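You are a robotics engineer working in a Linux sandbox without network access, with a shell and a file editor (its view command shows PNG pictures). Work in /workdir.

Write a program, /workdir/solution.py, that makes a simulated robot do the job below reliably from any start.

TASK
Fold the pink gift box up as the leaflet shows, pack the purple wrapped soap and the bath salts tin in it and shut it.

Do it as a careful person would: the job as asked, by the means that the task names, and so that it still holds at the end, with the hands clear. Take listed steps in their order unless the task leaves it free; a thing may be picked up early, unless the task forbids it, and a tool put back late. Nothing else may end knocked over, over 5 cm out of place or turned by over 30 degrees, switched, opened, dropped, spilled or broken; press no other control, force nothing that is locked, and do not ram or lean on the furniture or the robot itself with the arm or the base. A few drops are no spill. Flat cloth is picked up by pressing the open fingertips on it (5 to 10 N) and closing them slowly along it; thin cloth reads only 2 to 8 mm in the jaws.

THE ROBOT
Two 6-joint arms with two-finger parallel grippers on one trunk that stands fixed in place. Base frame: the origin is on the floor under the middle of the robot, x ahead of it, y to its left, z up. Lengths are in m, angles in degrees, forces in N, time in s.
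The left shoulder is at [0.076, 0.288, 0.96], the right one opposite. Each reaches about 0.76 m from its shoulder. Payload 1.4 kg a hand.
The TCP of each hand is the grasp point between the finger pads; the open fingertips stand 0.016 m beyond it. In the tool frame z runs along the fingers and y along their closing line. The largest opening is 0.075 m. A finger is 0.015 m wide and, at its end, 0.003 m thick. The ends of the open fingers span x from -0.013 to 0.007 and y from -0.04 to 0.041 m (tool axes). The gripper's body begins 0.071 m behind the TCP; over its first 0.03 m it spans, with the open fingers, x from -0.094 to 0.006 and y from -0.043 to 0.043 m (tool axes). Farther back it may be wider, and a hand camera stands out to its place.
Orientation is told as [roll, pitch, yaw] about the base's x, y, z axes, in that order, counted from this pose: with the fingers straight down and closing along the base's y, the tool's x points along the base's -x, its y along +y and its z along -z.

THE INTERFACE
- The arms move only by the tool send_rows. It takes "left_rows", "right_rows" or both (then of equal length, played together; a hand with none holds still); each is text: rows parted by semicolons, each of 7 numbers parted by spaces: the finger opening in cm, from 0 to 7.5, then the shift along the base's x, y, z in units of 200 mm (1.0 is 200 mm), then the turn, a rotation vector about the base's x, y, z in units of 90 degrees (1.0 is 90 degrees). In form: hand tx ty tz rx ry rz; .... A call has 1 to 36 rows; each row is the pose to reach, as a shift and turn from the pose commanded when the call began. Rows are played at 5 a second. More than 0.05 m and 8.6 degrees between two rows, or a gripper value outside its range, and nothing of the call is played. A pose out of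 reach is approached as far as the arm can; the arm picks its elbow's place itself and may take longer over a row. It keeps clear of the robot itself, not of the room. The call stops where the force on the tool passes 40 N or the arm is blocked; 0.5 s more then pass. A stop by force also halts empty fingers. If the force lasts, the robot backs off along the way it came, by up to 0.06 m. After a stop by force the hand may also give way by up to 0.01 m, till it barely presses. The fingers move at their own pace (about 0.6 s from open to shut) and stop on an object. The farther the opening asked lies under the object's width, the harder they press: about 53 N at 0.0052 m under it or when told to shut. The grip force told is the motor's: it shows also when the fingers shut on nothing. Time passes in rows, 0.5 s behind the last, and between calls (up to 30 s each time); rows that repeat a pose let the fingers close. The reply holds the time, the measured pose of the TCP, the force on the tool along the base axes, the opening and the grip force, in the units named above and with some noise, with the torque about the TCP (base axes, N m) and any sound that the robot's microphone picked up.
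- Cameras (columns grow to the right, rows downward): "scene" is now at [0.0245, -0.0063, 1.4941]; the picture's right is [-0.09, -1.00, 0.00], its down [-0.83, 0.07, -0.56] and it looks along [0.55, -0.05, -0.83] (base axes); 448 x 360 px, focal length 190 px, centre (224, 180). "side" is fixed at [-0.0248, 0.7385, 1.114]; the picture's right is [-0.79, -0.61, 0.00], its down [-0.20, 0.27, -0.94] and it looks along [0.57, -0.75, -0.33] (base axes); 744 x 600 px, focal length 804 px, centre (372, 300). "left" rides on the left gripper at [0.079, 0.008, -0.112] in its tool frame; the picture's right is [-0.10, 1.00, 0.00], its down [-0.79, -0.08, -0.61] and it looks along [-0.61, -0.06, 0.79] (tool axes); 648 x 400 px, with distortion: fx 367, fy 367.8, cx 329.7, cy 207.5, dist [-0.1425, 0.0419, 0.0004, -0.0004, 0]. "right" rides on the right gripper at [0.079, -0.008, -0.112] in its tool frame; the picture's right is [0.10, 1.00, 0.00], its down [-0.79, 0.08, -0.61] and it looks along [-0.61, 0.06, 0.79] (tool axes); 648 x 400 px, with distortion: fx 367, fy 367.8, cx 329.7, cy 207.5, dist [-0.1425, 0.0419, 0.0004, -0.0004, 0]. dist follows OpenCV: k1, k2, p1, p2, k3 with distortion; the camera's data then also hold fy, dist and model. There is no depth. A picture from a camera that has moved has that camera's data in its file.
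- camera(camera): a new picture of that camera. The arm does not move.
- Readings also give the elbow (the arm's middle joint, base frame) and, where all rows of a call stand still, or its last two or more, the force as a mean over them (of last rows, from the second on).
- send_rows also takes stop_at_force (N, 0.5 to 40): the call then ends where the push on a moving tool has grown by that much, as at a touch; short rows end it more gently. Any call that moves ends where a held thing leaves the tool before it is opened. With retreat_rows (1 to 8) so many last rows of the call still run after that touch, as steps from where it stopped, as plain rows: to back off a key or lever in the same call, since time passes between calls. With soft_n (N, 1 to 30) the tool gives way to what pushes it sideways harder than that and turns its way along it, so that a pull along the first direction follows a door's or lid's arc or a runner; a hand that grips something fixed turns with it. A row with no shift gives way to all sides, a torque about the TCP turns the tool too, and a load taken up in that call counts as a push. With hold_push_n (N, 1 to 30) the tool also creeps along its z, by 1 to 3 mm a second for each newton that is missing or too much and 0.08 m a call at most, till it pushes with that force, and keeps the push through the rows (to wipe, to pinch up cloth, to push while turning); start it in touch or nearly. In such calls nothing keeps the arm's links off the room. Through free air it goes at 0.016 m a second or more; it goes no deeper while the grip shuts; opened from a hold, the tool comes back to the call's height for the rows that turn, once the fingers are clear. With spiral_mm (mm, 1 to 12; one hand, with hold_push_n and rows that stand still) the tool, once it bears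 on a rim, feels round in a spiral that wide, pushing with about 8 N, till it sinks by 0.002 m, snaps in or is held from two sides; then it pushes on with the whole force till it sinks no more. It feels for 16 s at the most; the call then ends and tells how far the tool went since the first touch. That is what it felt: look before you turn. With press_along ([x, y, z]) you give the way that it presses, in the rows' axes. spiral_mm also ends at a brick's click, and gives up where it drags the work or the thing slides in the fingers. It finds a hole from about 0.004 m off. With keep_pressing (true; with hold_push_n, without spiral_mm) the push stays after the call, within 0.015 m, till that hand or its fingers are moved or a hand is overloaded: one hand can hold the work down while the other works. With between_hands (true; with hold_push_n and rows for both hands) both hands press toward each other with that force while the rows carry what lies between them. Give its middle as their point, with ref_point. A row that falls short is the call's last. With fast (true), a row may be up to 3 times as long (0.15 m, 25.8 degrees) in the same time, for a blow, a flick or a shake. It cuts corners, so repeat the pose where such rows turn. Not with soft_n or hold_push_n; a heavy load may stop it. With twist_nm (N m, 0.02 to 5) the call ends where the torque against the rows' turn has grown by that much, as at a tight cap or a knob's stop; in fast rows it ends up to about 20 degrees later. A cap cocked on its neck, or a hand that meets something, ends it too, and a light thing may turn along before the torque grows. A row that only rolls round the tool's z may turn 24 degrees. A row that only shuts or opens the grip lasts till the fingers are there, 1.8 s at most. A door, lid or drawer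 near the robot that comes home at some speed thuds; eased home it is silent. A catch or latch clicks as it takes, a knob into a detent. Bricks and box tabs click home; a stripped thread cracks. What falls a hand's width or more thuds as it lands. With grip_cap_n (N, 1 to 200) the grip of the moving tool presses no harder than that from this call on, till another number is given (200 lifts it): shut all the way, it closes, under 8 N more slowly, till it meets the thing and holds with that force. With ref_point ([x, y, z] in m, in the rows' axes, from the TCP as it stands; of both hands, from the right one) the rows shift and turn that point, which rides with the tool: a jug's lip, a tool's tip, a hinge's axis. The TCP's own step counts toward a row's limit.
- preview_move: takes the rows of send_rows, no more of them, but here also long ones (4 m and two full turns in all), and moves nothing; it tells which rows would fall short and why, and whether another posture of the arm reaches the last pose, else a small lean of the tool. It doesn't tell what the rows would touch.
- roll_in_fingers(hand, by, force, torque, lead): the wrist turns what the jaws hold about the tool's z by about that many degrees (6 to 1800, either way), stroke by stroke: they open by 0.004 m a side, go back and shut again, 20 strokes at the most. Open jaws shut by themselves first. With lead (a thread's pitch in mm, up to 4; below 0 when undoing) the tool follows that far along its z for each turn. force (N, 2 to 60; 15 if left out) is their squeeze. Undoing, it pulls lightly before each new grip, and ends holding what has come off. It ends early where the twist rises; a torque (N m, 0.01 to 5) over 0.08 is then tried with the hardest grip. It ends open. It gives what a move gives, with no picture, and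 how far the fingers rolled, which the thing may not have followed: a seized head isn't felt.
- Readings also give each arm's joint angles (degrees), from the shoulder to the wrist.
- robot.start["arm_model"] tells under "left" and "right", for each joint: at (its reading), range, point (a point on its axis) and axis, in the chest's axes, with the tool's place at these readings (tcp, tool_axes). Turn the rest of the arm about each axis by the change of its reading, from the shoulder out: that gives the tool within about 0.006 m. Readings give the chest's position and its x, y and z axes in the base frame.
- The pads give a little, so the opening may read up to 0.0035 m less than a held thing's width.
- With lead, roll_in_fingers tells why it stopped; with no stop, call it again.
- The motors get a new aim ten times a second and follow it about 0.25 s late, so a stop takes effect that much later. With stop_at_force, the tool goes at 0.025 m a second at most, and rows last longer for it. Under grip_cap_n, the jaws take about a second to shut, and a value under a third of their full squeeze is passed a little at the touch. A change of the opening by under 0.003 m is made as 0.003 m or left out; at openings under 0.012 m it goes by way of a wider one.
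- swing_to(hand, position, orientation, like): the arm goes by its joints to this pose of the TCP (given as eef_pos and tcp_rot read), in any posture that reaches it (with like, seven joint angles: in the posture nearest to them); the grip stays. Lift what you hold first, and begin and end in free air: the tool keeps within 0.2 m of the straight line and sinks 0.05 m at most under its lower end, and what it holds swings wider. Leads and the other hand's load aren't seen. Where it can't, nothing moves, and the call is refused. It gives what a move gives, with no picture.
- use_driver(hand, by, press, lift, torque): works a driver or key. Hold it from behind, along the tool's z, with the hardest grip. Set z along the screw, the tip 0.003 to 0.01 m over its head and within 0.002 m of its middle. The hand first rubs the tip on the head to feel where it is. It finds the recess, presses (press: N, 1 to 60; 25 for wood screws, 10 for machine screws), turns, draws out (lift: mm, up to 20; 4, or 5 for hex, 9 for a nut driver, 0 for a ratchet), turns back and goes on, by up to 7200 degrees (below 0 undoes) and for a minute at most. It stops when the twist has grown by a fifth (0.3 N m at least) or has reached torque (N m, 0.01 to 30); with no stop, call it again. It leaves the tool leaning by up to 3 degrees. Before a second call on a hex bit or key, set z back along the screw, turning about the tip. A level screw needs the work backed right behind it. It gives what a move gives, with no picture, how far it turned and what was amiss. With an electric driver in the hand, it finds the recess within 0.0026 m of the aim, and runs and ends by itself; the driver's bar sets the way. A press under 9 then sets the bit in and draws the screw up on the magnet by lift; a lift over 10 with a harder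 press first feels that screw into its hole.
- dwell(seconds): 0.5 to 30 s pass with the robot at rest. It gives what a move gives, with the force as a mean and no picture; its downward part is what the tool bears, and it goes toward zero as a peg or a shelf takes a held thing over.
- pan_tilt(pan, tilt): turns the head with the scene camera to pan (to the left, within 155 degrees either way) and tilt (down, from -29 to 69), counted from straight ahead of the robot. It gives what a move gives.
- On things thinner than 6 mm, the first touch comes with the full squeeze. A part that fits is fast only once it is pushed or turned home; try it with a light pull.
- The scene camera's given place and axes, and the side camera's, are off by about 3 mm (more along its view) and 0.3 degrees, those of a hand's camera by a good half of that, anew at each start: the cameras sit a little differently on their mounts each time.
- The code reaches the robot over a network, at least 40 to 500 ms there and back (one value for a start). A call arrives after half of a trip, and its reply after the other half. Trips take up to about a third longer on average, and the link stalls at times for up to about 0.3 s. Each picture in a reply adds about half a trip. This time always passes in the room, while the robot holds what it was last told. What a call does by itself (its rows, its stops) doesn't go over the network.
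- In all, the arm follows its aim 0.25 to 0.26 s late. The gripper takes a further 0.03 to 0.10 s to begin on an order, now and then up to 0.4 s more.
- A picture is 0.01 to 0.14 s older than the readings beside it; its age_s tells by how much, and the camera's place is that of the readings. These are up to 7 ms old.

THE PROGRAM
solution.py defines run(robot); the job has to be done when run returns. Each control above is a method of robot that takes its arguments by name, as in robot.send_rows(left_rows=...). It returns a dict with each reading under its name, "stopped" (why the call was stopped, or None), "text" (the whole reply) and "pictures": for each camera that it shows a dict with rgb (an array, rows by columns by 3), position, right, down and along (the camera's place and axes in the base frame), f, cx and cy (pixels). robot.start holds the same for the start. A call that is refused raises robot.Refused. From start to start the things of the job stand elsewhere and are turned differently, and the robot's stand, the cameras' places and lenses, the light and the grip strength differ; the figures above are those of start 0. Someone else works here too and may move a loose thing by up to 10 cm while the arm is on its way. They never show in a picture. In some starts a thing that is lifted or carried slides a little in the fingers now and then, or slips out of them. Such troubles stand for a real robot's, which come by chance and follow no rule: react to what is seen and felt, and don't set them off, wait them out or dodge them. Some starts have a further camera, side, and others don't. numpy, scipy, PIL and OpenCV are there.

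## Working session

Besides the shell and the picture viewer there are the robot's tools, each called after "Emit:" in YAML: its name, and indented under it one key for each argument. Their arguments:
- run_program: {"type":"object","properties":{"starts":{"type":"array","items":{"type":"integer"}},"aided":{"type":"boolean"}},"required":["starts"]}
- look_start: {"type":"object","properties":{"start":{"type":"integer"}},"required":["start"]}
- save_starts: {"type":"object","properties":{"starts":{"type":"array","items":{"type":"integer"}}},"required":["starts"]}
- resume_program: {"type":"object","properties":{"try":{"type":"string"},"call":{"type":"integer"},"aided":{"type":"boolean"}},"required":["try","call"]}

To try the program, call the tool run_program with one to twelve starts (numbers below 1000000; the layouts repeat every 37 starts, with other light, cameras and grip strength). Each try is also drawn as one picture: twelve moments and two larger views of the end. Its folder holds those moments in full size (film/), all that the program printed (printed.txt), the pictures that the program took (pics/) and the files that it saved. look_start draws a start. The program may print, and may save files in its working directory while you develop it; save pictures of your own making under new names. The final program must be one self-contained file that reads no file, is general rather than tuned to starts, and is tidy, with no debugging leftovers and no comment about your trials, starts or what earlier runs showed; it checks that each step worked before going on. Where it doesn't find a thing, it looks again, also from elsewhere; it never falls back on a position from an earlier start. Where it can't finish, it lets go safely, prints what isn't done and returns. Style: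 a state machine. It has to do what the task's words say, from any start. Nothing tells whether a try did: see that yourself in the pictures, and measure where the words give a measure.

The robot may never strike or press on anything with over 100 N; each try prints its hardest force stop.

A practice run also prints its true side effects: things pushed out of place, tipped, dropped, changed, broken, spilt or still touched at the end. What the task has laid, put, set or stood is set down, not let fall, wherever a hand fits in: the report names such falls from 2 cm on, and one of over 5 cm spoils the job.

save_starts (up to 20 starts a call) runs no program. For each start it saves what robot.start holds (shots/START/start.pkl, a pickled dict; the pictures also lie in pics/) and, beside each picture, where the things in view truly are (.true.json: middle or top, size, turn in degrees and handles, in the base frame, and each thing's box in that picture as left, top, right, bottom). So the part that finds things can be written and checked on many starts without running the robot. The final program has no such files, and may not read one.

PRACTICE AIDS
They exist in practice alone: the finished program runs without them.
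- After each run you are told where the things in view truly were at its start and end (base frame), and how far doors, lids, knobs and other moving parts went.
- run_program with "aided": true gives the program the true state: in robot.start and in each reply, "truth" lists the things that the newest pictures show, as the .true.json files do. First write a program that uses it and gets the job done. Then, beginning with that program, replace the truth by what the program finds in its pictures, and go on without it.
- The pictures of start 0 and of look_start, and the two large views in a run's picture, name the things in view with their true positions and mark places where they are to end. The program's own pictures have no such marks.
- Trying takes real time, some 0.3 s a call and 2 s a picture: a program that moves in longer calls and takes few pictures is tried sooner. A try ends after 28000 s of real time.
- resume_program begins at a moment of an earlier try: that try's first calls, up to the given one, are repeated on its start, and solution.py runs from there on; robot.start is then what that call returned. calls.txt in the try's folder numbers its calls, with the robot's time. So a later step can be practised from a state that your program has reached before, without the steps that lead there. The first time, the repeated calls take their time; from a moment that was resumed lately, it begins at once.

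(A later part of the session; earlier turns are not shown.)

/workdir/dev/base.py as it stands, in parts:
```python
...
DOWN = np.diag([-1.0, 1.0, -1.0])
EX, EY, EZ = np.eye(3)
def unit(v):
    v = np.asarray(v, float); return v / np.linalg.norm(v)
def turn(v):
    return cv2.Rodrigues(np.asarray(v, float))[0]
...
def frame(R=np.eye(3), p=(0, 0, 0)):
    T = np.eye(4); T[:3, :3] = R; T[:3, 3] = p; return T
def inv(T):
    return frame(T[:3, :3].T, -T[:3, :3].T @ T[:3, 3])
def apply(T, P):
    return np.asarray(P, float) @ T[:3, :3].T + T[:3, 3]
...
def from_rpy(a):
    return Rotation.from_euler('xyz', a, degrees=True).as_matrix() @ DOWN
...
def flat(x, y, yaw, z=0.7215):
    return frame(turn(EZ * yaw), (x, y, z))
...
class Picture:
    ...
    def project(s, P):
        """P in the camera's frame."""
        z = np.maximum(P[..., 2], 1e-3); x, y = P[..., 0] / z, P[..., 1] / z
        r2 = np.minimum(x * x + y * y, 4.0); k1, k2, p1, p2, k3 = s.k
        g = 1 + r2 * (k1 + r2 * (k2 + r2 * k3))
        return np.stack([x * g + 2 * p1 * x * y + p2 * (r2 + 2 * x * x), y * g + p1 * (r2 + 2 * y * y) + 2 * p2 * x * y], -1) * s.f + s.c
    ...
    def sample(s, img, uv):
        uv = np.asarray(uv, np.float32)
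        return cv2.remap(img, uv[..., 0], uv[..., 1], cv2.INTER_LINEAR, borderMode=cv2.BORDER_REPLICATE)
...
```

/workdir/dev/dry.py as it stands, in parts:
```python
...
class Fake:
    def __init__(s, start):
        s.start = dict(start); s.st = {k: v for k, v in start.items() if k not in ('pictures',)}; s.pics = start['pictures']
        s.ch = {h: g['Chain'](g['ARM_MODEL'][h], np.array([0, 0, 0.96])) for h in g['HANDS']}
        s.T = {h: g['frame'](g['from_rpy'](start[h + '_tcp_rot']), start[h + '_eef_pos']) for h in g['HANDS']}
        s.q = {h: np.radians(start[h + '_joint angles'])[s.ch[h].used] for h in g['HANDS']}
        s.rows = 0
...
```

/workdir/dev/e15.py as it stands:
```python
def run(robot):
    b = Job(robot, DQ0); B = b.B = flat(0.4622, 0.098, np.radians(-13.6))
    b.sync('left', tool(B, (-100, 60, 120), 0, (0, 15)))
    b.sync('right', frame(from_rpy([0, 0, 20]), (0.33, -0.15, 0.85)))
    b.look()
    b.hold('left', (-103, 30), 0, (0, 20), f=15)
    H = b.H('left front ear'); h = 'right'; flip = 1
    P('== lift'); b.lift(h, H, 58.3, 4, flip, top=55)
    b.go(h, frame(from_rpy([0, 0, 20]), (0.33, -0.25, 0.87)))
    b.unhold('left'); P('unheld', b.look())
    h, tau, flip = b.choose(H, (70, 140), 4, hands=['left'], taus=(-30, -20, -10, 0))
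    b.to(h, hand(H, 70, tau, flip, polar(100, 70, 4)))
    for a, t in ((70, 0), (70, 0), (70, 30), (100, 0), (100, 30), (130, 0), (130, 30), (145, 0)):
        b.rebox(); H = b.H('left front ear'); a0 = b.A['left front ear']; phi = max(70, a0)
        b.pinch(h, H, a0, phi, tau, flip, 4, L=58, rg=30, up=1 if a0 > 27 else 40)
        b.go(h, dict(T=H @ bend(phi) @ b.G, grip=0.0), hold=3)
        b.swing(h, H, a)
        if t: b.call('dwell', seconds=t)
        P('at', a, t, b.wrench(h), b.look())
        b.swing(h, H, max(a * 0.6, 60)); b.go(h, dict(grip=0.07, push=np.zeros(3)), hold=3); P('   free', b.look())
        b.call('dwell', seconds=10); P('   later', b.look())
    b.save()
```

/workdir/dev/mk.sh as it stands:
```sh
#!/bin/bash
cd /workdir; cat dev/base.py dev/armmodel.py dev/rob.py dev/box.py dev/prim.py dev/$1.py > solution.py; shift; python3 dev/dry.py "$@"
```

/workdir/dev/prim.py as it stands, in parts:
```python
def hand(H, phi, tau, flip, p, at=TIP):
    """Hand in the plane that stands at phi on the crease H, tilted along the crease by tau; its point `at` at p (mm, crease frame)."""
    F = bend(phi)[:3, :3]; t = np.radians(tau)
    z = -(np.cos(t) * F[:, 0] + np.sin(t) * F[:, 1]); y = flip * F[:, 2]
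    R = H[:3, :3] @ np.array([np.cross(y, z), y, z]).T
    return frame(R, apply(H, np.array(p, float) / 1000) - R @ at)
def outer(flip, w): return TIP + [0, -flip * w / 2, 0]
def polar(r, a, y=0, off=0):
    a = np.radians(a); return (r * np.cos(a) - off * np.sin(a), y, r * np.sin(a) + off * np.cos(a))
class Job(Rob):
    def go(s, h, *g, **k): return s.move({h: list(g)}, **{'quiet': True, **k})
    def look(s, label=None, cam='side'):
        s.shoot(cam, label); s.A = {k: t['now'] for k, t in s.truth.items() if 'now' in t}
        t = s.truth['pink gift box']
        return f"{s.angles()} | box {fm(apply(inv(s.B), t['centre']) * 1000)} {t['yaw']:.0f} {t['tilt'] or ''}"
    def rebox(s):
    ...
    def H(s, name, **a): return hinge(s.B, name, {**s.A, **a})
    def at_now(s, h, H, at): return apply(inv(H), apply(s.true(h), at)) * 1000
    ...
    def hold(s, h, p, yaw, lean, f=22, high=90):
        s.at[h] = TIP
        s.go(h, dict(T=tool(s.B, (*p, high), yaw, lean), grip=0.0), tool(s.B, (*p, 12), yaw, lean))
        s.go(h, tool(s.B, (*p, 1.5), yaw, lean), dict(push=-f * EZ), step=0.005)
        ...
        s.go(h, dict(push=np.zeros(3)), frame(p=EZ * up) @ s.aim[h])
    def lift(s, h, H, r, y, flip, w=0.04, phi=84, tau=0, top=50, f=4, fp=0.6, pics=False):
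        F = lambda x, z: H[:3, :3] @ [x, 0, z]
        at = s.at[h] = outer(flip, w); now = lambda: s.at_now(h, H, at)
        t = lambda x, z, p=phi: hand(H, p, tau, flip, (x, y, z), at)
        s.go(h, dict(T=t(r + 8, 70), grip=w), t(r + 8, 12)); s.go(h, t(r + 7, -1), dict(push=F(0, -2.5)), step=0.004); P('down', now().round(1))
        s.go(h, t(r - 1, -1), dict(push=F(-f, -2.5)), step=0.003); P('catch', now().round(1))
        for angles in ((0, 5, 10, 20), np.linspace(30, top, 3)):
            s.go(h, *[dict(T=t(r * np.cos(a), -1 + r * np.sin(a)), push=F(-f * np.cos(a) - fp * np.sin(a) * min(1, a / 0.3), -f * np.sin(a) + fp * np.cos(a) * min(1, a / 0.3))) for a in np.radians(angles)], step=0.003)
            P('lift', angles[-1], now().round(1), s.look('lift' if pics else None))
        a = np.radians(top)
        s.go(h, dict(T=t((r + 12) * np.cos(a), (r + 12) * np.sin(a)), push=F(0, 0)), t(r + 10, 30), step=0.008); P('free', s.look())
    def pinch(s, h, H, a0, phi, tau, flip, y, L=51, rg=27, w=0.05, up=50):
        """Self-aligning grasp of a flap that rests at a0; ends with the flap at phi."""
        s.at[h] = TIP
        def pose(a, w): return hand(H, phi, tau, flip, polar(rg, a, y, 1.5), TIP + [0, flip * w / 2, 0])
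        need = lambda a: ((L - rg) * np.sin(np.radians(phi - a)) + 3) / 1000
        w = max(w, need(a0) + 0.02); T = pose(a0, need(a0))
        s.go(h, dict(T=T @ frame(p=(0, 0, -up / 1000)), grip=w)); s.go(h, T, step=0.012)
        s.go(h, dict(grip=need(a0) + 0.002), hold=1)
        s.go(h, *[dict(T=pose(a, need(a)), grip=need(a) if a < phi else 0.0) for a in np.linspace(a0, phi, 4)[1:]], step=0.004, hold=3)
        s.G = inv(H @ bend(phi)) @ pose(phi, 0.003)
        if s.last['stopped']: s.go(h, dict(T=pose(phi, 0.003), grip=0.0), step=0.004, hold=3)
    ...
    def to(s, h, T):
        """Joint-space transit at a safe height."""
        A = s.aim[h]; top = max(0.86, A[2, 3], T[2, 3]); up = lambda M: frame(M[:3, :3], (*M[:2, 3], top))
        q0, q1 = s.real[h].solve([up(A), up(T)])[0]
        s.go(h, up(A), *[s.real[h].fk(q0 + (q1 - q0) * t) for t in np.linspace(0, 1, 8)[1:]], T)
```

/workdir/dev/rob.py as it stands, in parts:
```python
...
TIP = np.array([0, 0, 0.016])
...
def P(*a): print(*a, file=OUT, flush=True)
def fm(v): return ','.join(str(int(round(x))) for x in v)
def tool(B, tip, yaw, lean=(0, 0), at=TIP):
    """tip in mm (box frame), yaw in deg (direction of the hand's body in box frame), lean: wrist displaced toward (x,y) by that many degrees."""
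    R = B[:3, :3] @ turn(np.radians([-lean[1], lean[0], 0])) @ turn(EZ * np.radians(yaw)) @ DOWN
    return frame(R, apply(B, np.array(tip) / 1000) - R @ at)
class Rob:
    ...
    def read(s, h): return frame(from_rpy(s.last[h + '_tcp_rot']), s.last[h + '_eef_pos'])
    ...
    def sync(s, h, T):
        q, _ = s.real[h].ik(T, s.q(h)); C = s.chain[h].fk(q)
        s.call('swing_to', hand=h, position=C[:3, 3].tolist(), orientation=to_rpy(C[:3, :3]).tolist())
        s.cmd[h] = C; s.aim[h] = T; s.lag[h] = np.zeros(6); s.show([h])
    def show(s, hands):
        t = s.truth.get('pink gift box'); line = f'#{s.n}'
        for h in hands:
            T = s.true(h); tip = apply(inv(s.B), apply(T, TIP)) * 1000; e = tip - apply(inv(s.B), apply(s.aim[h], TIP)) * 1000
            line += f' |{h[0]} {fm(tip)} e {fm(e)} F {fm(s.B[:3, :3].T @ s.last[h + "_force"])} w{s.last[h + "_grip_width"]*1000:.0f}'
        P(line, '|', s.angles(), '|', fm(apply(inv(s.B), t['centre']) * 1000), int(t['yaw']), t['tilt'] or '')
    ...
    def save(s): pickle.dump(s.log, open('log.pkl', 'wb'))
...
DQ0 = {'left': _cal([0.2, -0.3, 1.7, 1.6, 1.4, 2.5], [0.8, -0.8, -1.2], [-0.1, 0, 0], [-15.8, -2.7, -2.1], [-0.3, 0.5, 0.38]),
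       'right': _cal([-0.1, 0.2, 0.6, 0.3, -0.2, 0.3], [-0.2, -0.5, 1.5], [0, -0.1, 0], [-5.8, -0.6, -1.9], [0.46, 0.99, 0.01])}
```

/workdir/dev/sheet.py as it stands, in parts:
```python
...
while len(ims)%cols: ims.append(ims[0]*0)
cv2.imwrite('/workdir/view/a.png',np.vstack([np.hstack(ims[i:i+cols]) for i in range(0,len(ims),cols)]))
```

```bash
cd /workdir; python3 - <<'EOF'
s=open('/workdir/dev/prim.py').read()
a=s.index("    def lift("); b=s.index("    def pinch(")
s=s[:a]+'''    def lift(s, h, H, r, y, flip, w=0.04, phi=85, tau=0, top=45, f=6, fp=0.6, down=4):
        F = lambda x, z: H[:3, :3] @ [x, 0, z]
        at = s.at[h] = outer(flip, w); now = lambda: s.at_now(h, H, at)
        t = lambda x, z, p=phi: hand(H, p, tau, flip, (x, y, z), at)
        s.go(h, dict(T=t(r + 6, 70), grip=w), t(r + 6, 12)); s.go(h, t(r + 5, -1), dict(push=F(0, -down)), step=0.004); P('down', now().round(1))
        s.go(h, t(r - 1, -1), dict(push=F(-f - 1, -down)), step=0.003); P('catch', now().round(1))
        s.go(h, *[dict(T=t(r * np.cos(a), -1 + r * np.sin(a)), push=F(-f * np.cos(a) - fp * np.sin(a) * min(1, a / 0.3), -f * np.sin(a) + fp * np.cos(a) * min(1, a / 0.3))) for a in np.radians(np.arange(0, top + 1, 5))], step=0.006, hold=1)
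        P('lift', top, now().round(1), s.look())
        a = np.radians(top)
        s.go(h, dict(T=t((r + 12) * np.cos(a), (r + 12) * np.sin(a)), push=F(0, 0)), t(r + 12, 30), step=0.008); P('free', s.look())
    def scoop(s, h, H, a0, a1, r, y, flip, w=0.04, phi=60, tau=0, f=1.0, d=18):
        """Outer pad under the raised edge, then up along the arc."""
        F = lambda x, z: H[:3, :3] @ [x, 0, z]
        at = s.at[h] = outer(flip, w); c, n = np.cos(np.radians(phi)), np.sin(np.radians(phi))
        t = lambda x, z: hand(H, phi, tau, flip, (x, y, z), at)
        def pt(a):
            x, _, z = polar(r, a, 0, -1.5); k = min(d, (z - 1) / n); return x - k * c, z - k * n
        x, z = pt(a0)
        s.go(h, dict(T=t(x + 25, z + 25), grip=w), t(x + 12, z), step=0.01)
        s.go(h, t(x, z), *[dict(T=t(*pt(a)), push=F(-n, c) * f) for a in np.linspace(a0, a1, 8)[1:]], step=0.005, hold=1)
        P('scoop', s.at_now(h, H, at).round(1), np.round(pt(a1), 1), s.look())
        s.go(h, dict(T=t(*pt((a0 + a1) / 2)), push=F(0, 0)), t(x + 15, z + 15), t(x + 15, 70), step=0.01); P('free', s.look())
'''+s[b:]
open('/workdir/dev/prim.py','w').write(s)
s=open('/workdir/dev/e15.py').read()
s=s.replace("b.lift(h, H, 58.3, 4, flip, top=55)","b.lift(h, H, 58.3, 4, flip); b.scoop(h, H, b.A['left front ear'], 60, 58.3, 4, flip)")
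open('/workdir/dev/e15.py','w').write(s)
EOF
dev/mk.sh e15
```

```text
== lift
== chose left 0 1 21
rows 532
```

Emit:
run_program:
  starts: [0]
  aided: true

```text
start 0: the program ran to its end; ended at 333 s after 138 calls; force stops 0; side effects: none; picture: runs/025_start0/film.png
truly, at the start (base frame, m): pink gift box middle [0.462, 0.098, 0.721], turned -14.0 degrees; purple wrapped soap middle [0.556, -0.25, 0.734], turned -80.0 degrees; pink gift box inside top [0.463, 0.1, 0.723], turned -14.0 degrees; bath salts tin middle [0.47, -0.258, 0.734], turned -84.0 degrees; pink gift box left side middle [0.358, 0.124, 0.721], turned to -0.0 degrees (shut 90.0, open 0.0); pink gift box left front ear middle [0.335, 0.029, 0.721], turned to -0.0 degrees (shut 90.0, open 0.0); pink gift box front wall middle [0.439, 0.004, 0.721], turned to -0.0 degrees (shut 90.0, open 0.0); pink gift box left back ear middle [0.381, 0.218, 0.721], turned to 0.0 degrees (shut 90.0, open 0.0); pink gift box wall top middle [0.432, -0.024, 0.721], turned to -0.0 degrees (shut 90.0, open 0.0); pink gift box inner wall middle [0.426, -0.052, 0.721], turned to -0.0 degrees (shut 90.0, open 0.0); pink gift box back wall middle [0.485, 0.193, 0.721], turned to -0.0 degrees (shut 90.0, open 0.0); pink gift box right side middle [0.566, 0.073, 0.721], turned to -0.0 degrees (shut 90.0, open 0.0); pink gift box right front ear middle [0.543, -0.021, 0.721], turned to -0.0 degrees (shut 90.0, open 0.0); pink gift box left lid wing middle [0.414, 0.308, 0.721], turned to 0.0 degrees (shut 90.0, open 0.0); pink gift box lid middle [0.507, 0.282, 0.721], turned to 0.0 degrees (shut 90.0, open 0.0); pink gift box right back ear middle [0.589, 0.167, 0.721], turned to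 0.0 degrees (shut 90.0, open 0.0)
truly, at the end (base frame, m): pink gift box middle [0.471, 0.116, 0.722], turned -10.0 degrees; purple wrapped soap middle [0.556, -0.25, 0.734], turned -80.0 degrees; pink gift box inside top [0.471, 0.118, 0.723], turned -10.0 degrees; bath salts tin middle [0.47, -0.258, 0.734], turned -84.0 degrees; pink gift box left front ear middle [0.353, 0.064, 0.751], turned to 81.6 degrees (shut 90.0, open 0.0); pink gift box left side middle [0.365, 0.135, 0.722], turned to 0.2 degrees (shut 90.0, open 0.0); pink gift box front wall middle [0.453, 0.02, 0.722], turned to 0.0 degrees (shut 90.0, open 0.0); pink gift box wall top middle [0.448, -0.008, 0.722], turned to -0.0 degrees (shut 90.0, open 0.0); pink gift box inner wall middle [0.443, -0.036, 0.722], turned to -0.0 degrees (shut 90.0, open 0.0); pink gift box left back ear middle [0.383, 0.23, 0.722], turned to 0.7 degrees (shut 90.0, open 0.0); pink gift box back wall middle [0.488, 0.212, 0.722], turned to -0.0 degrees (shut 90.0, open 0.0); pink gift box right front ear middle [0.559, 0.001, 0.722], turned to 0.0 degrees (shut 90.0, open 0.0); pink gift box right side middle [0.576, 0.097, 0.722], turned to -0.0 degrees (shut 90.0, open 0.0); black soap tray middle [0.513, -0.254, 0.724], turned -84.0 degrees; pink gift box left lid wing middle [0.41, 0.322, 0.722], turned to 0.0 degrees (shut 90.0, open 0.0); pink gift box right back ear middle [0.593, 0.192, 0.722], turned to 0.5 degrees (shut 90.0, open 0.0)
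truly, parts that move: pink gift box left side turns from 90 (shut) to 0 (open) degrees: -0 at the start, -0.6 to 0.3 on the way, 0.2 at the end; pink gift box left front ear turns from 90 (shut) to 0 (open) degrees: -0 at the start, -0 to 145.2 on the way, 81.6 at the end; pink gift box front wall turns from 90 (shut) to 0 (open) degrees: -0 at the start, -0 to -0 on the way, 0 at the end; pink gift box left back ear turns from 90 (shut) to 0 (open) degrees: 0 at the start, 0 to 0.7 on the way, 0.7 at the end; pink gift box wall top turns from 90 (shut) to 0 (open) degrees: -0 at the start, -0 to -0 on the way, -0 at the end; pink gift box inner wall turns from 90 (shut) to 0 (open) degrees: -0 at the start, -0 to -0 on the way, -0 at the end; pink gift box back wall turns from 90 (shut) to 0 (open) degrees: -0 at the start, -0.1 to -0 on the way, -0 at the end; pink gift box right side turns from 90 (shut) to 0 (open) degrees: -0 at the start, -0 to -0 on the way, -0 at the end
```

```bash
cd /workdir; d=$(ls -d runs/* | tail -1); echo $d; cut -c1-150 $d/out.txt
```

```text
runs/025_start0
#1 |l -96,59,126 e 4,-1,6 F 0,-1,2 w75 |  | 0,0,-1 -14 
#2 |r -68,-272,112 e 2,0,-1 F 3,2,1 w75 |  | 0,0,-1 -14 
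== lift
down [65.1  3.  -3.7]
catch [56.4  3.8 -2.9]
lift 45 [41.   3.4 39. ] lfe=44 | box 0,0,-1 -14 
free lfe=18 | box 0,0,-1 -14 
scoop [20.3  5.6 34. ] [21.4 34.2] lfe=60 | box 0,0,-1 -14 
free lfe=28 | box 0,0,-1 -14 
unheld lfe=28 | box 0,0,0 -14 
== chose left 0 1 21
box [  0.462    0.0983 -13.6156] lfe=28
at 70 0 F 0,-2,2 M [0.08, -0.08, 0.0] w 2.3 lfe=69 | box 1,0,0 -14 
   free lfe=37 | box 2,2,0 -13 
   later lfe=37 | box 2,2,0 -13 
box [  0.4635   0.1001 -13.178 ] lfe=37
#41 send_rows stopped=stopped in row 4 (left hand): the held thing left the tool; the commanded pose is now the measured one ['stopped in row 4 (left 
at 70 0 F 1,-2,2 M [0.07, -0.05, -0.05] w 2.3 lfe=70 | box 2,-3,0 -14 
   free lfe=39 | box 1,1,0 -13 
   later lfe=39 | box 1,1,0 -13 
box [  0.4648   0.1006 -12.7417] lfe=39
#56 send_rows stopped=stopped in row 2 (left hand): the held thing left the tool; the commanded pose is now the measured one ['stopped in row 2 (left 
at 70 30 F 3,-3,0 M [0.11, 0.02, 0.01] w 2.0 lfe=70 | box 1,-1,0 -13 
   free lfe=40 | box 3,0,0 -12 
   later lfe=40 | box 3,0,0 -12 
box [  0.4672   0.1    -12.0609] lfe=40
at 100 0 F 3,-3,0 M [0.08, 0.0, 0.13] w 2.0 lfe=99 | box 1,2,0 -12 
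   free lfe=50 | box 0,4,0 -11 
   later lfe=50 | box 0,4,0 -11 
box [  0.4679   0.1033 -11.5427] lfe=50
at 100 30 F 2,-1,-1 M [0.06, 0.02, -0.04] w 2.0 lfe=100 | box 0,3,0 -12 
   free lfe=58 | box 1,4,0 -11 
   later lfe=58 | box 1,4,0 -11 
box [  0.4691   0.1051 -11.4139] lfe=58
at 130 0 F 0,-1,2 M [0.03, 0.06, -0.03] w 2.6 lfe=130 | box 1,4,0 -11 
   free lfe=68 | box 2,5,0 -11 
   later lfe=68 | box 2,5,0 -11 
box [  0.4713   0.1079 -10.8797] lfe=68
at 130 30 F 0,1,3 M [0.0, -0.02, 0.0] w 2.0 lfe=130 | box -1,3,0 -10 
   free lfe=77 | box 0,5,0 -11 
   later lfe=77 | box 0,5,0 -11 
box [  0.4715   0.1106 -10.4597] lfe=77
at 145 0 F -3,1,4 M [-0.02, -0.04, 0.05] w 2.0 lfe=145 | box 0,2,0 -10 
   free lfe=82 | box -1,5,0 -10 
   later lfe=82 | box -1,5,0 -10 
```

```bash
cd /workdir; cat > /tmp/top.py <<'EOF'
exec(open('/workdir/dev/base.py').read()); import pickle, json, sys
ims=[]
S=2.5 # mm per px
xs=np.arange(0.85,0.05,-S/1000); ys=np.arange(0.65,-0.5,-S/1000)
X,Y=np.meshgrid(xs,ys,indexing='ij'); Pw=np.stack([X,Y,0*X+0.72],-1)
for k in map(int,sys.argv[1].split(',')):
    st=pickle.load(open(f'/workdir/shots/{k}/start.pkl','rb')); p=Picture(st['pictures']['scene'])
    uv=p.project(apply(inv(p.pose),Pw)); im=p.sample(p.rgb,uv)[...,::-1].copy()
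    px=lambda x,y:(int((0.65-y)*1000/S),int((0.85-x)*1000/S))
    for y in (.3,-.3): cv2.circle(im,px(.06,y),int(510/S),(0,200,0),1)
    for x in (.3,.4,.5,.6): cv2.line(im,px(x,.01),px(x,-.01),(0,0,255),1)
    cv2.putText(im,str(k),(5,25),0,0.9,(0,0,255),2); ims.append(im)
while len(ims)%4: ims.append(ims[0]*0)
cv2.imwrite('/workdir/view/a.png',np.vstack([np.hstack(ims[i:i+4]) for i in range(0,len(ims),4)]))
EOF
python3 /tmp/top.py $(seq -s, 0 19)
```

```text
(no output)
```

View /workdir/view/a.png

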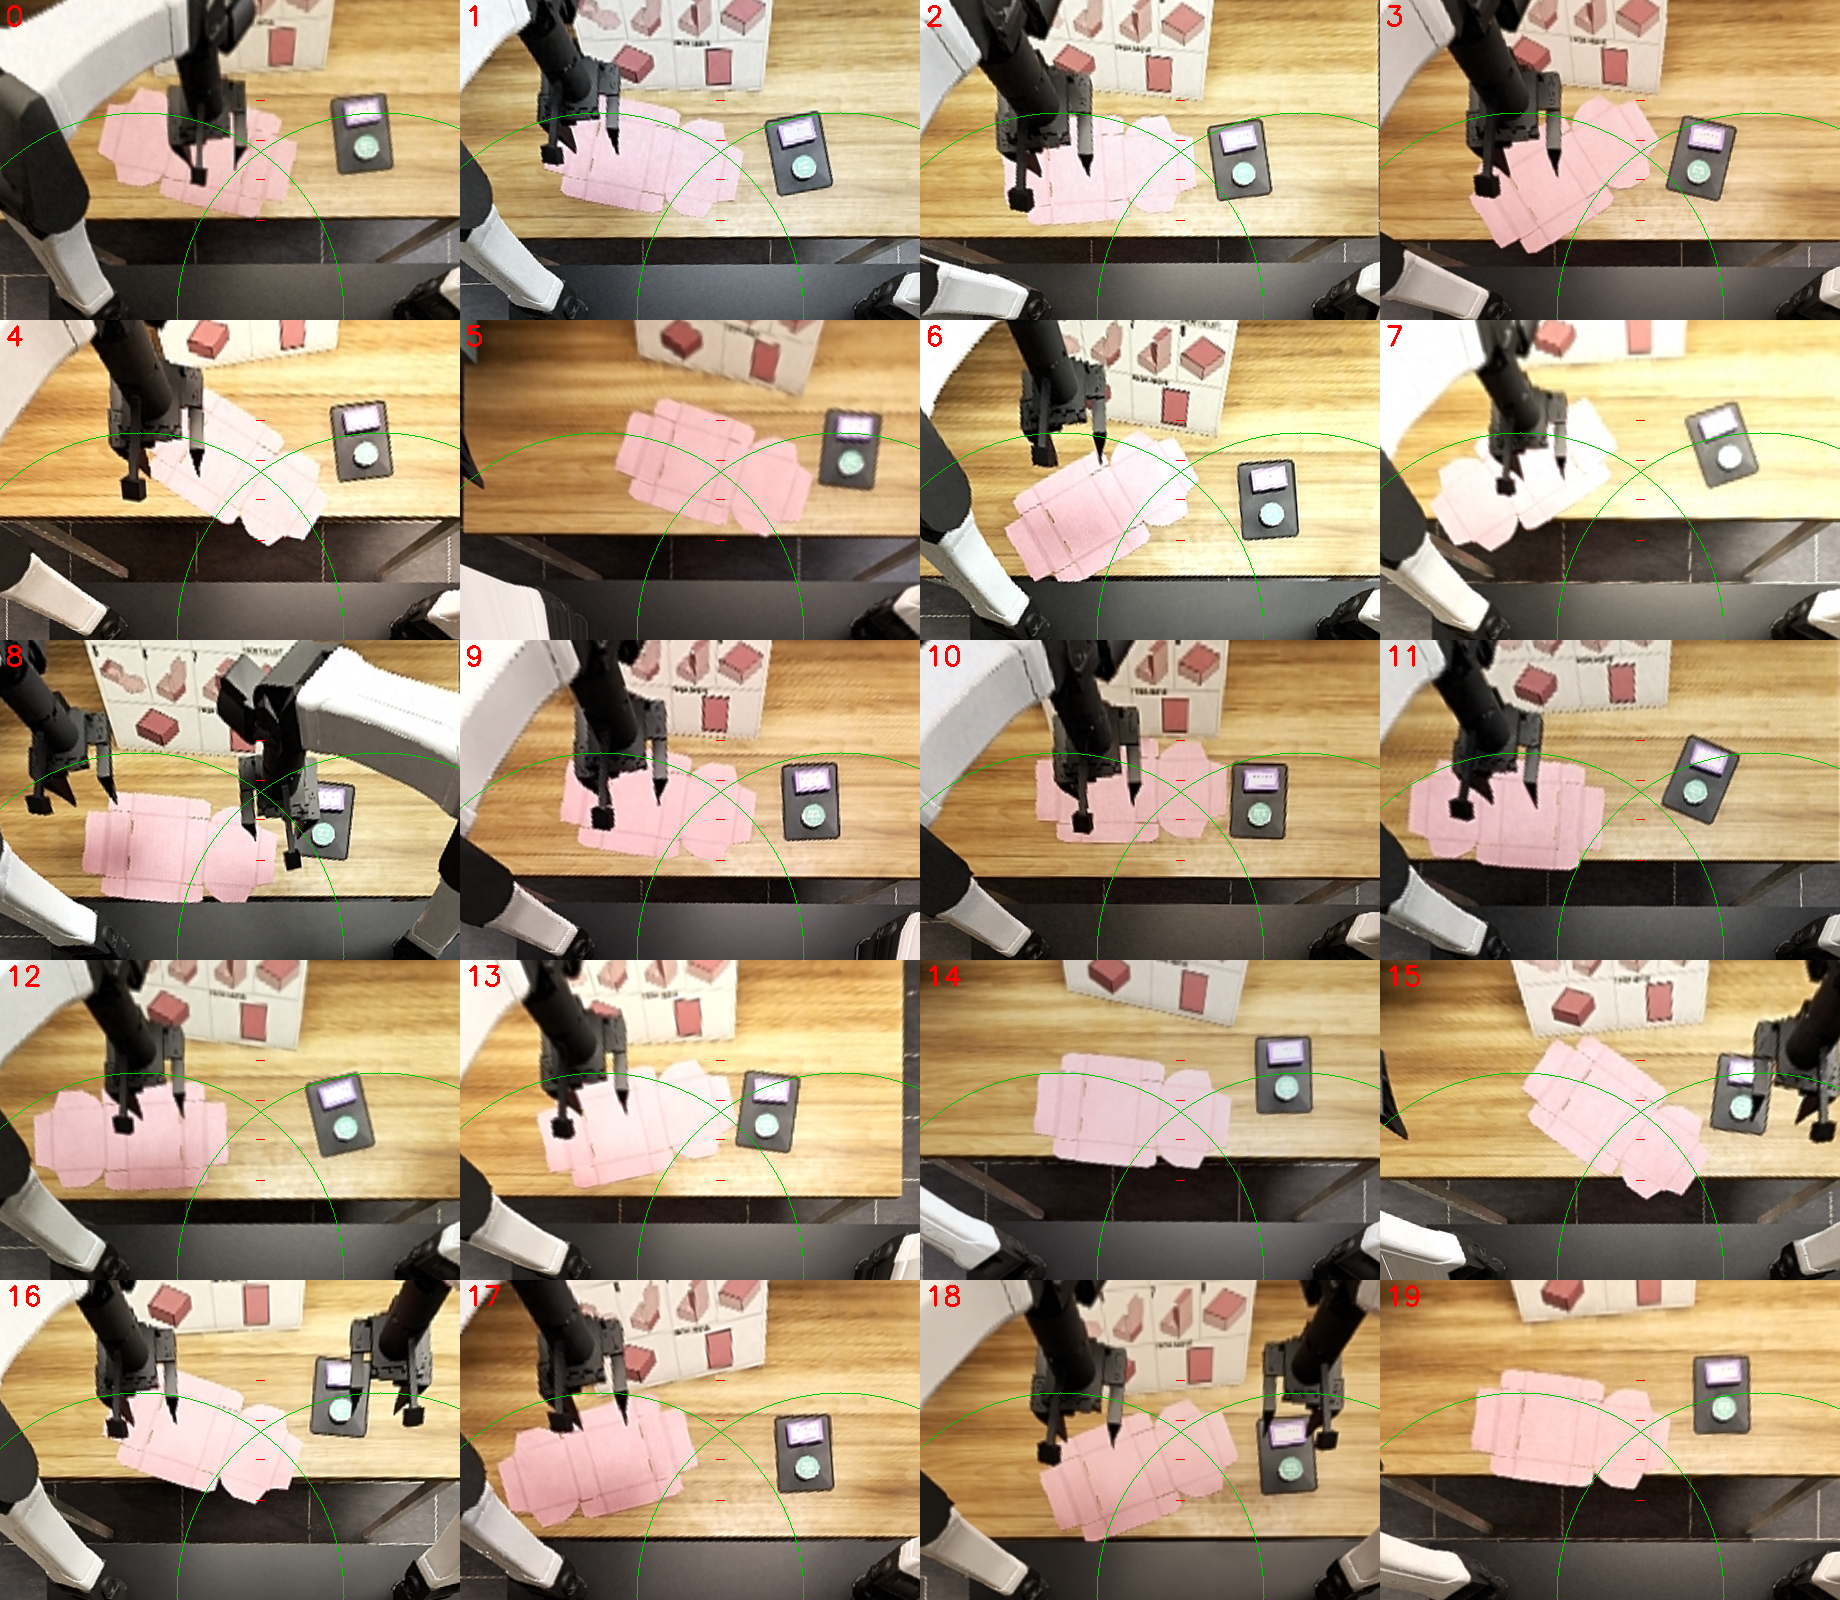

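```bash
cd /workdir; sed -i 's/^S=2.5/S=3.0/' /tmp/top.py; python3 /tmp/top.py $(seq -s, 20 36)
```

```text
(no output)
```

View /workdir/view/a.png

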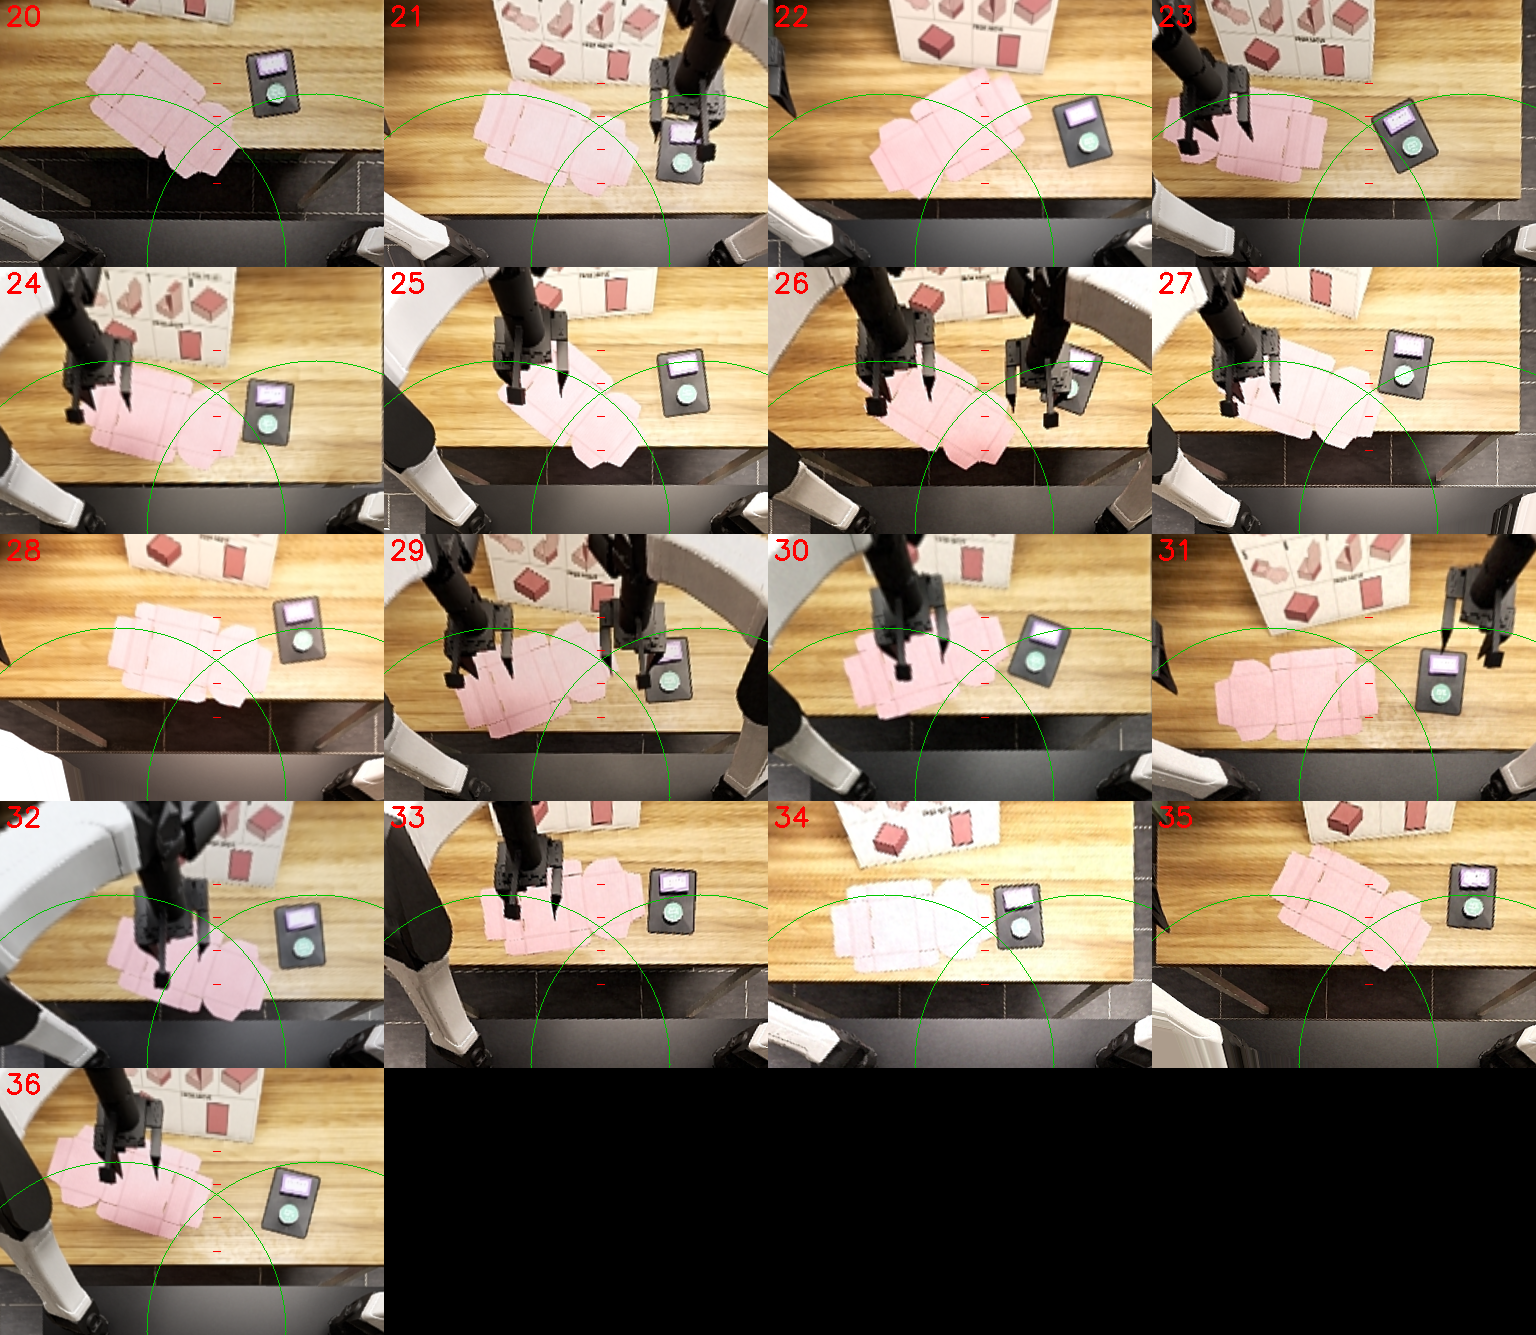

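```bash
cd /workdir; cat > dev/e16.py <<'EOF'
def trial(b, h, name, y, Rh, at, w, down, f, gap_=5, top=13):
    H = b.H(name); r = 51.2; F = lambda x, z: H[:3, :3] @ [x, 0, z]; b.at[h] = at
    R = H[:3, :3] @ Rh; t = lambda x, z: frame(R, apply(H, np.array([x, y, z]) / 1000) - R @ at); now = lambda: b.at_now(h, H, at)[[0, 2]].round(1)
    b.go(h, dict(T=t(r + gap_ + 1, 12), grip=w)); b.go(h, t(r + gap_, -1), dict(push=F(0, -down)), step=0.004); p0 = now()
    b.go(h, t(r - 1, -1), dict(push=F(-f - 1, -down)), step=0.003); p1 = now()
    b.go(h, *[dict(T=t(r * np.cos(a), -1 + r * np.sin(a)), push=F(-f * np.cos(a), -f * np.sin(a) + 0.6)) for a in np.radians(np.linspace(0, top, 4))], step=0.006, hold=1)
    p2 = now(); s = b.look(); e = p2[1] - 51.2 * np.sin(np.radians(b.A[name]))
    b.go(h, dict(T=t(r + 12, 14), push=F(0, 0)), step=0.008)
    P(f'  d{down} f{f}', p0, p1, p2, f'eng {e:.1f}', s)
def narrow(lean, sx=1):
    """Jaws close along the edge; the tool's sx * x points inward; wrist leans outward by lean."""
    return turn(EY * np.radians(lean)) @ turn(EZ * (0 if sx > 0 else np.pi)) @ DOWN
def run(robot):
    b = Job(robot, DQ0); B = b.B = flat(0.4622, 0.098, np.radians(-13.6))
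    b.sync('left', tool(B, (100, 80, 120), 0, (-15, 15)))
    b.sync('right', frame(from_rpy([0, 0, 20]), (0.33, -0.15, 0.85)))
    b.look()
    b.hold('right', (20, -50), 10, (-15, -25), f=25)
    P('== far, narrow side')
    for lean, w in ((-15, 0.0), (-15, 0.03), (-25, 0.0)):
        P(lean, w)
        for down, f in ((4, 6), (8, 8)): trial(b, 'left', 'right side', 45, narrow(lean), TIP + [0.005, 0, 0], w, down, f)
    b.go('left', tool(B, (100, 80, 120), 0, (-15, 15)))
    P('== near, left pad'); H = b.H('left side'); I = np.eye(4)
    b.to('left', hand(H, 85, 0, 1, (60, -45, 80)))
    for down, f in ((4, 6), (8, 6), (8, 9), (4, 9)): trial(b, 'left', 'left side', -45, hand(I, 85, 0, 1, (0, 0, 0))[:3, :3], outer(1, 0.04), 0.04, down, f)
    P('== near, left narrow')
    b.to('left', tool(B, (-145, 45, 80), 0))
    for lean in (0, -10):
        for down, f in ((4, 6), (8, 8)): trial(b, 'left', 'left side', -45, narrow(lean, -1), TIP + [-0.005, 0, 0], 0.0, down, f)
    b.go('left', tool(B, (-145, 45, 80), 0))
    b.save()
EOF
dev/mk.sh e16 -q | awk 'NR%5==0 || /=|UNR|LONG/' | head -40
```

```text
== far, narrow side
UNREACHABLE left 0.05282291311314574 [17.4854 83.4602 14.2108 64.5264 86.3739  2.3015]
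UNREACHABLE left 0.014481453929167606 [19.1093 80.835  24.9183 56.6539 89.7329  3.4779]
UNREACHABLE left 0.013852257502158094 [19.1139 80.9123 25.476  56.0158 89.7341  3.4824]
UNREACHABLE left 0.013441615870711899 [19.1186 81.2629 25.476  55.6683 89.7353  3.487 ]
UNREACHABLE left 0.013050164458511692 [19.1233 81.6142 25.476  55.3202 89.7365  3.4915]
UNREACHABLE left 0.012677944448403278 [19.128  81.9659 25.476  54.9714 89.7376  3.4961]
UNREACHABLE left 0.012677944448402647 [19.128  81.9659 25.476  54.9714 89.7376  3.4961]
UNREACHABLE left 0.012677944448403223 [19.128  81.9659 25.476  54.9714 89.7376  3.4961]
UNREACHABLE left 0.012131107664038767 [19.1497 93.4246  2.     67.0319 89.743   3.5168]
UNREACHABLE left 0.01076618471384426 [19.1715 91.1925  6.5494 64.7348 89.7484  3.5378]
UNREACHABLE left 0.03884049202460602 [19.1934 85.4242 18.0832 58.9601 89.7539  3.5592]
UNREACHABLE left 0.07970922337420562 [19.1935 87.2268 13.5781 61.6733 89.754   3.5593]
UNREACHABLE left 0.07938963455511974 [19.1935 87.2367 13.5716 61.6699 89.754   3.5593]
UNREACHABLE left 0.07780411388862814 [19.1935 87.1493 13.7934 61.5349 89.754   3.5593]
   q left [20. 90. 16. 72. 89.  4.]
UNREACHABLE left 0.023598300694196266 [19.1879 84.5215 20.1023 57.8384 89.7526  3.5539]
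UNREACHABLE left 0.009453581698244232 [19.1824 83.8125 21.6465 56.9999 89.7512  3.5486]
UNREACHABLE left 0.009243416997923649 [19.1816 83.3621 21.6999 57.3967 89.751   3.5478]
UNREACHABLE left 0.00737985770058607 [19.184  92.9994  2.     68.334  89.7516  3.5501]
UNREACHABLE left 0.006446991968148166 [19.1896 93.2898  2.     69.4825 89.753   3.5555]
UNREACHABLE left 0.006446989902285053 [19.1896 93.2898  2.     69.4825 89.753   3.5555]
UNREACHABLE left 0.015050972924895236 [19.1162 91.9978  2.     68.4343 89.7346  3.4844]
UNREACHABLE left 0.021557428516605158 [19.0443 91.8577  2.     68.5214 89.7167  3.415 ]
ROW TOO LONG left [ 0.0407 -0.0093  0.0295 -0.0529 -0.1651  0.0032]
UNREACHABLE left 0.014481453929168232 [19.1093 80.835  24.9183 56.6539 89.7329  3.4779]
UNREACHABLE left 0.014051281340633479 [19.1139 81.1851 24.9183 56.3072 89.7341  3.4824]
UNREACHABLE left 0.013640257114393803 [19.1186 81.5357 24.9183 55.9598 89.7353  3.487 ]
UNREACHABLE left 0.013248424844718262 [19.1233 81.8869 24.9183 55.6117 89.7365  3.4915]
UNREACHABLE left 0.012875826094515604 [19.1281 82.2386 24.9183 55.2629 89.7376  3.496 ]
UNREACHABLE left 0.012875826094515942 [19.1281 82.2386 24.9183 55.2629 89.7376  3.496 ]
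UNREACHABLE left 0.012875826094515829 [19.1281 82.2386 24.9183 55.2629 89.7376  3.496 ]
UNREACHABLE left 0.012875826094516186 [19.1281 82.2386 24.9183 55.2629 89.7376  3.496 ]
UNREACHABLE left 0.010592591236112468 [19.1497 81.7108 25.9802 54.7304 89.743   3.517 ]
UNREACHABLE left 0.0071729856945807 [19.171  78.1267 33.3104 50.5258 89.7485  3.5392]
UNREACHABLE left 0.007001489931278064 [19.193  98.2889  2.     71.6348 89.7539  3.5603]
UNREACHABLE left 0.006630397552219165 [19.1931 98.4387  2.     72.0875 89.7539  3.5599]
UNREACHABLE left 0.006713549438373304 [19.1931 98.5409  2.     72.154  89.7539  3.5599]
UNREACHABLE left 0.006450594591496153 [19.1932 98.4107  2.     72.0629 89.7539  3.5598]
ROW TOO LONG left [-0.037   0.0122 -0.0531  0.0578  0.1637  0.0008]
```

```bash
cd /workdir; cat >> dev/prim.py <<'EOF'
    def drag(s, h, goal, yaw, lean=(0, 0), p=(0, 0), f=8):
        s.at[h] = TIP; B = s.B; T = tool(B, (*p, 1), yaw, lean); T1 = tool(goal, (*p, 1), yaw, lean); d = T1[:3, 3] - T[:3, 3]
        s.go(h, dict(T=tool(B, (*p, 50), yaw, lean), grip=0.075), tool(B, (*p, 10), yaw, lean)); s.go(h, T, dict(push=-f * EZ), step=0.004)
        s.go(h, dict(push=-f * EZ + 0.45 * f * unit(d)), T1, step=0.01, astep=2); s.show([h])
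        s.go(h, dict(push=-0.4 * f * EZ), dict(push=0 * EZ), tool(goal, (*p, 60), yaw, lean), step=0.015)
        P('dragged', s.look(), 'goal', fm(apply(inv(B), goal[:3, 3]) * 1000)); s.rebox()
EOF
python3 - <<'EOF'
s=open('/workdir/dev/e16.py').read()
s=s.replace("""    b.sync('left', tool(B, (100, 80, 120), 0, (-15, 15)))
""","""    b.sync('left', tool(B, (0, 30, 120), 0))
""").replace("""    b.look()
    b.hold""","""    b.look(); b.drag('left', B @ flat(-0.075, -0.02, 0, 0), 0, p=(0, 20)); B = b.B = b.B if b.B[0, 3] < 0.45 else flat(0.39, 0.1, -0.24)
    b.go('left', tool(B, (130, 45, 60), 0, (-15, 0)))
    b.hold""").replace("""    b.go('left', tool(B, (100, 80, 120), 0, (-15, 15)))
""","""    b.go('left', tool(B, (130, 45, 60), 0, (-15, 0)))
    P('== far, pad'); H = b.H('right side'); I = np.eye(4)
    b.to('left', hand(H, 85, 0, -1, (60, 45, 60)))
    for down, f in ((4, 6), (8, 6), (8, 9), (4, 9)): trial(b, 'left', 'right side', 45, hand(I, 85, 0, -1, (0, 0, 0))[:3, :3], outer(-1, 0.025), 0.025, down, f)
""").replace("hand(H, 85, 0, -1, (60, 45, 60))","hand(H, 85, 0, 1, (60, 45, 60))").replace("hand(I, 85, 0, -1, (0, 0, 0))[:3, :3], outer(-1, 0.025)","hand(I, 85, 0, 1, (0, 0, 0))[:3, :3], outer(1, 0.025)")
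a=s.index("    P('== near, left pad')"); b=s.index("    b.save()")
s=s[:a]+"    b.go('left', hand(H, 85, 0, 1, (60, 45, 60)))\n"+s[b:]
open('/workdir/dev/e16.py','w').write(s)
EOF
dev/mk.sh e16 -q | awk 'NR%8==0 || /=|UNR|LONG/' | head -30
```

```text
== far, narrow side
   q left [23. 64. 73. 47. 89.  6.]
   q left [22. 60. 66. 36. 91.  6.]
   q left [23. 51. 89. 24. 92.  6.]
== far, pad
UNREACHABLE left 0.010281933591282584 [17.0323 71.4724 19.1225 88.     88.2755 82.7411]
UNREACHABLE left 0.021710928942227373 [16.7771 72.6941 16.7323 88.     88.1606 86.7808]
UNREACHABLE left 0.03500818850638312 [16.5243 74.1753 13.6937 88.     87.9818 90.8275]
   q left [17. 65. 60. 68. 87. 90.]
   q left [17. 72. 56. 59. 90. 91.]
   q left [17. 70. 49. 65. 88. 91.]
```

```bash
cd /workdir; sed -i "s/b.to('left', hand(H, 85, 0, 1, (60, 45, 60)))/b.go('left', hand(H, 85, 0, 1, (60, 45, 50)))/" dev/e16.py; dev/mk.sh e16
```

```text
== far, narrow side
== far, pad
rows 309
```

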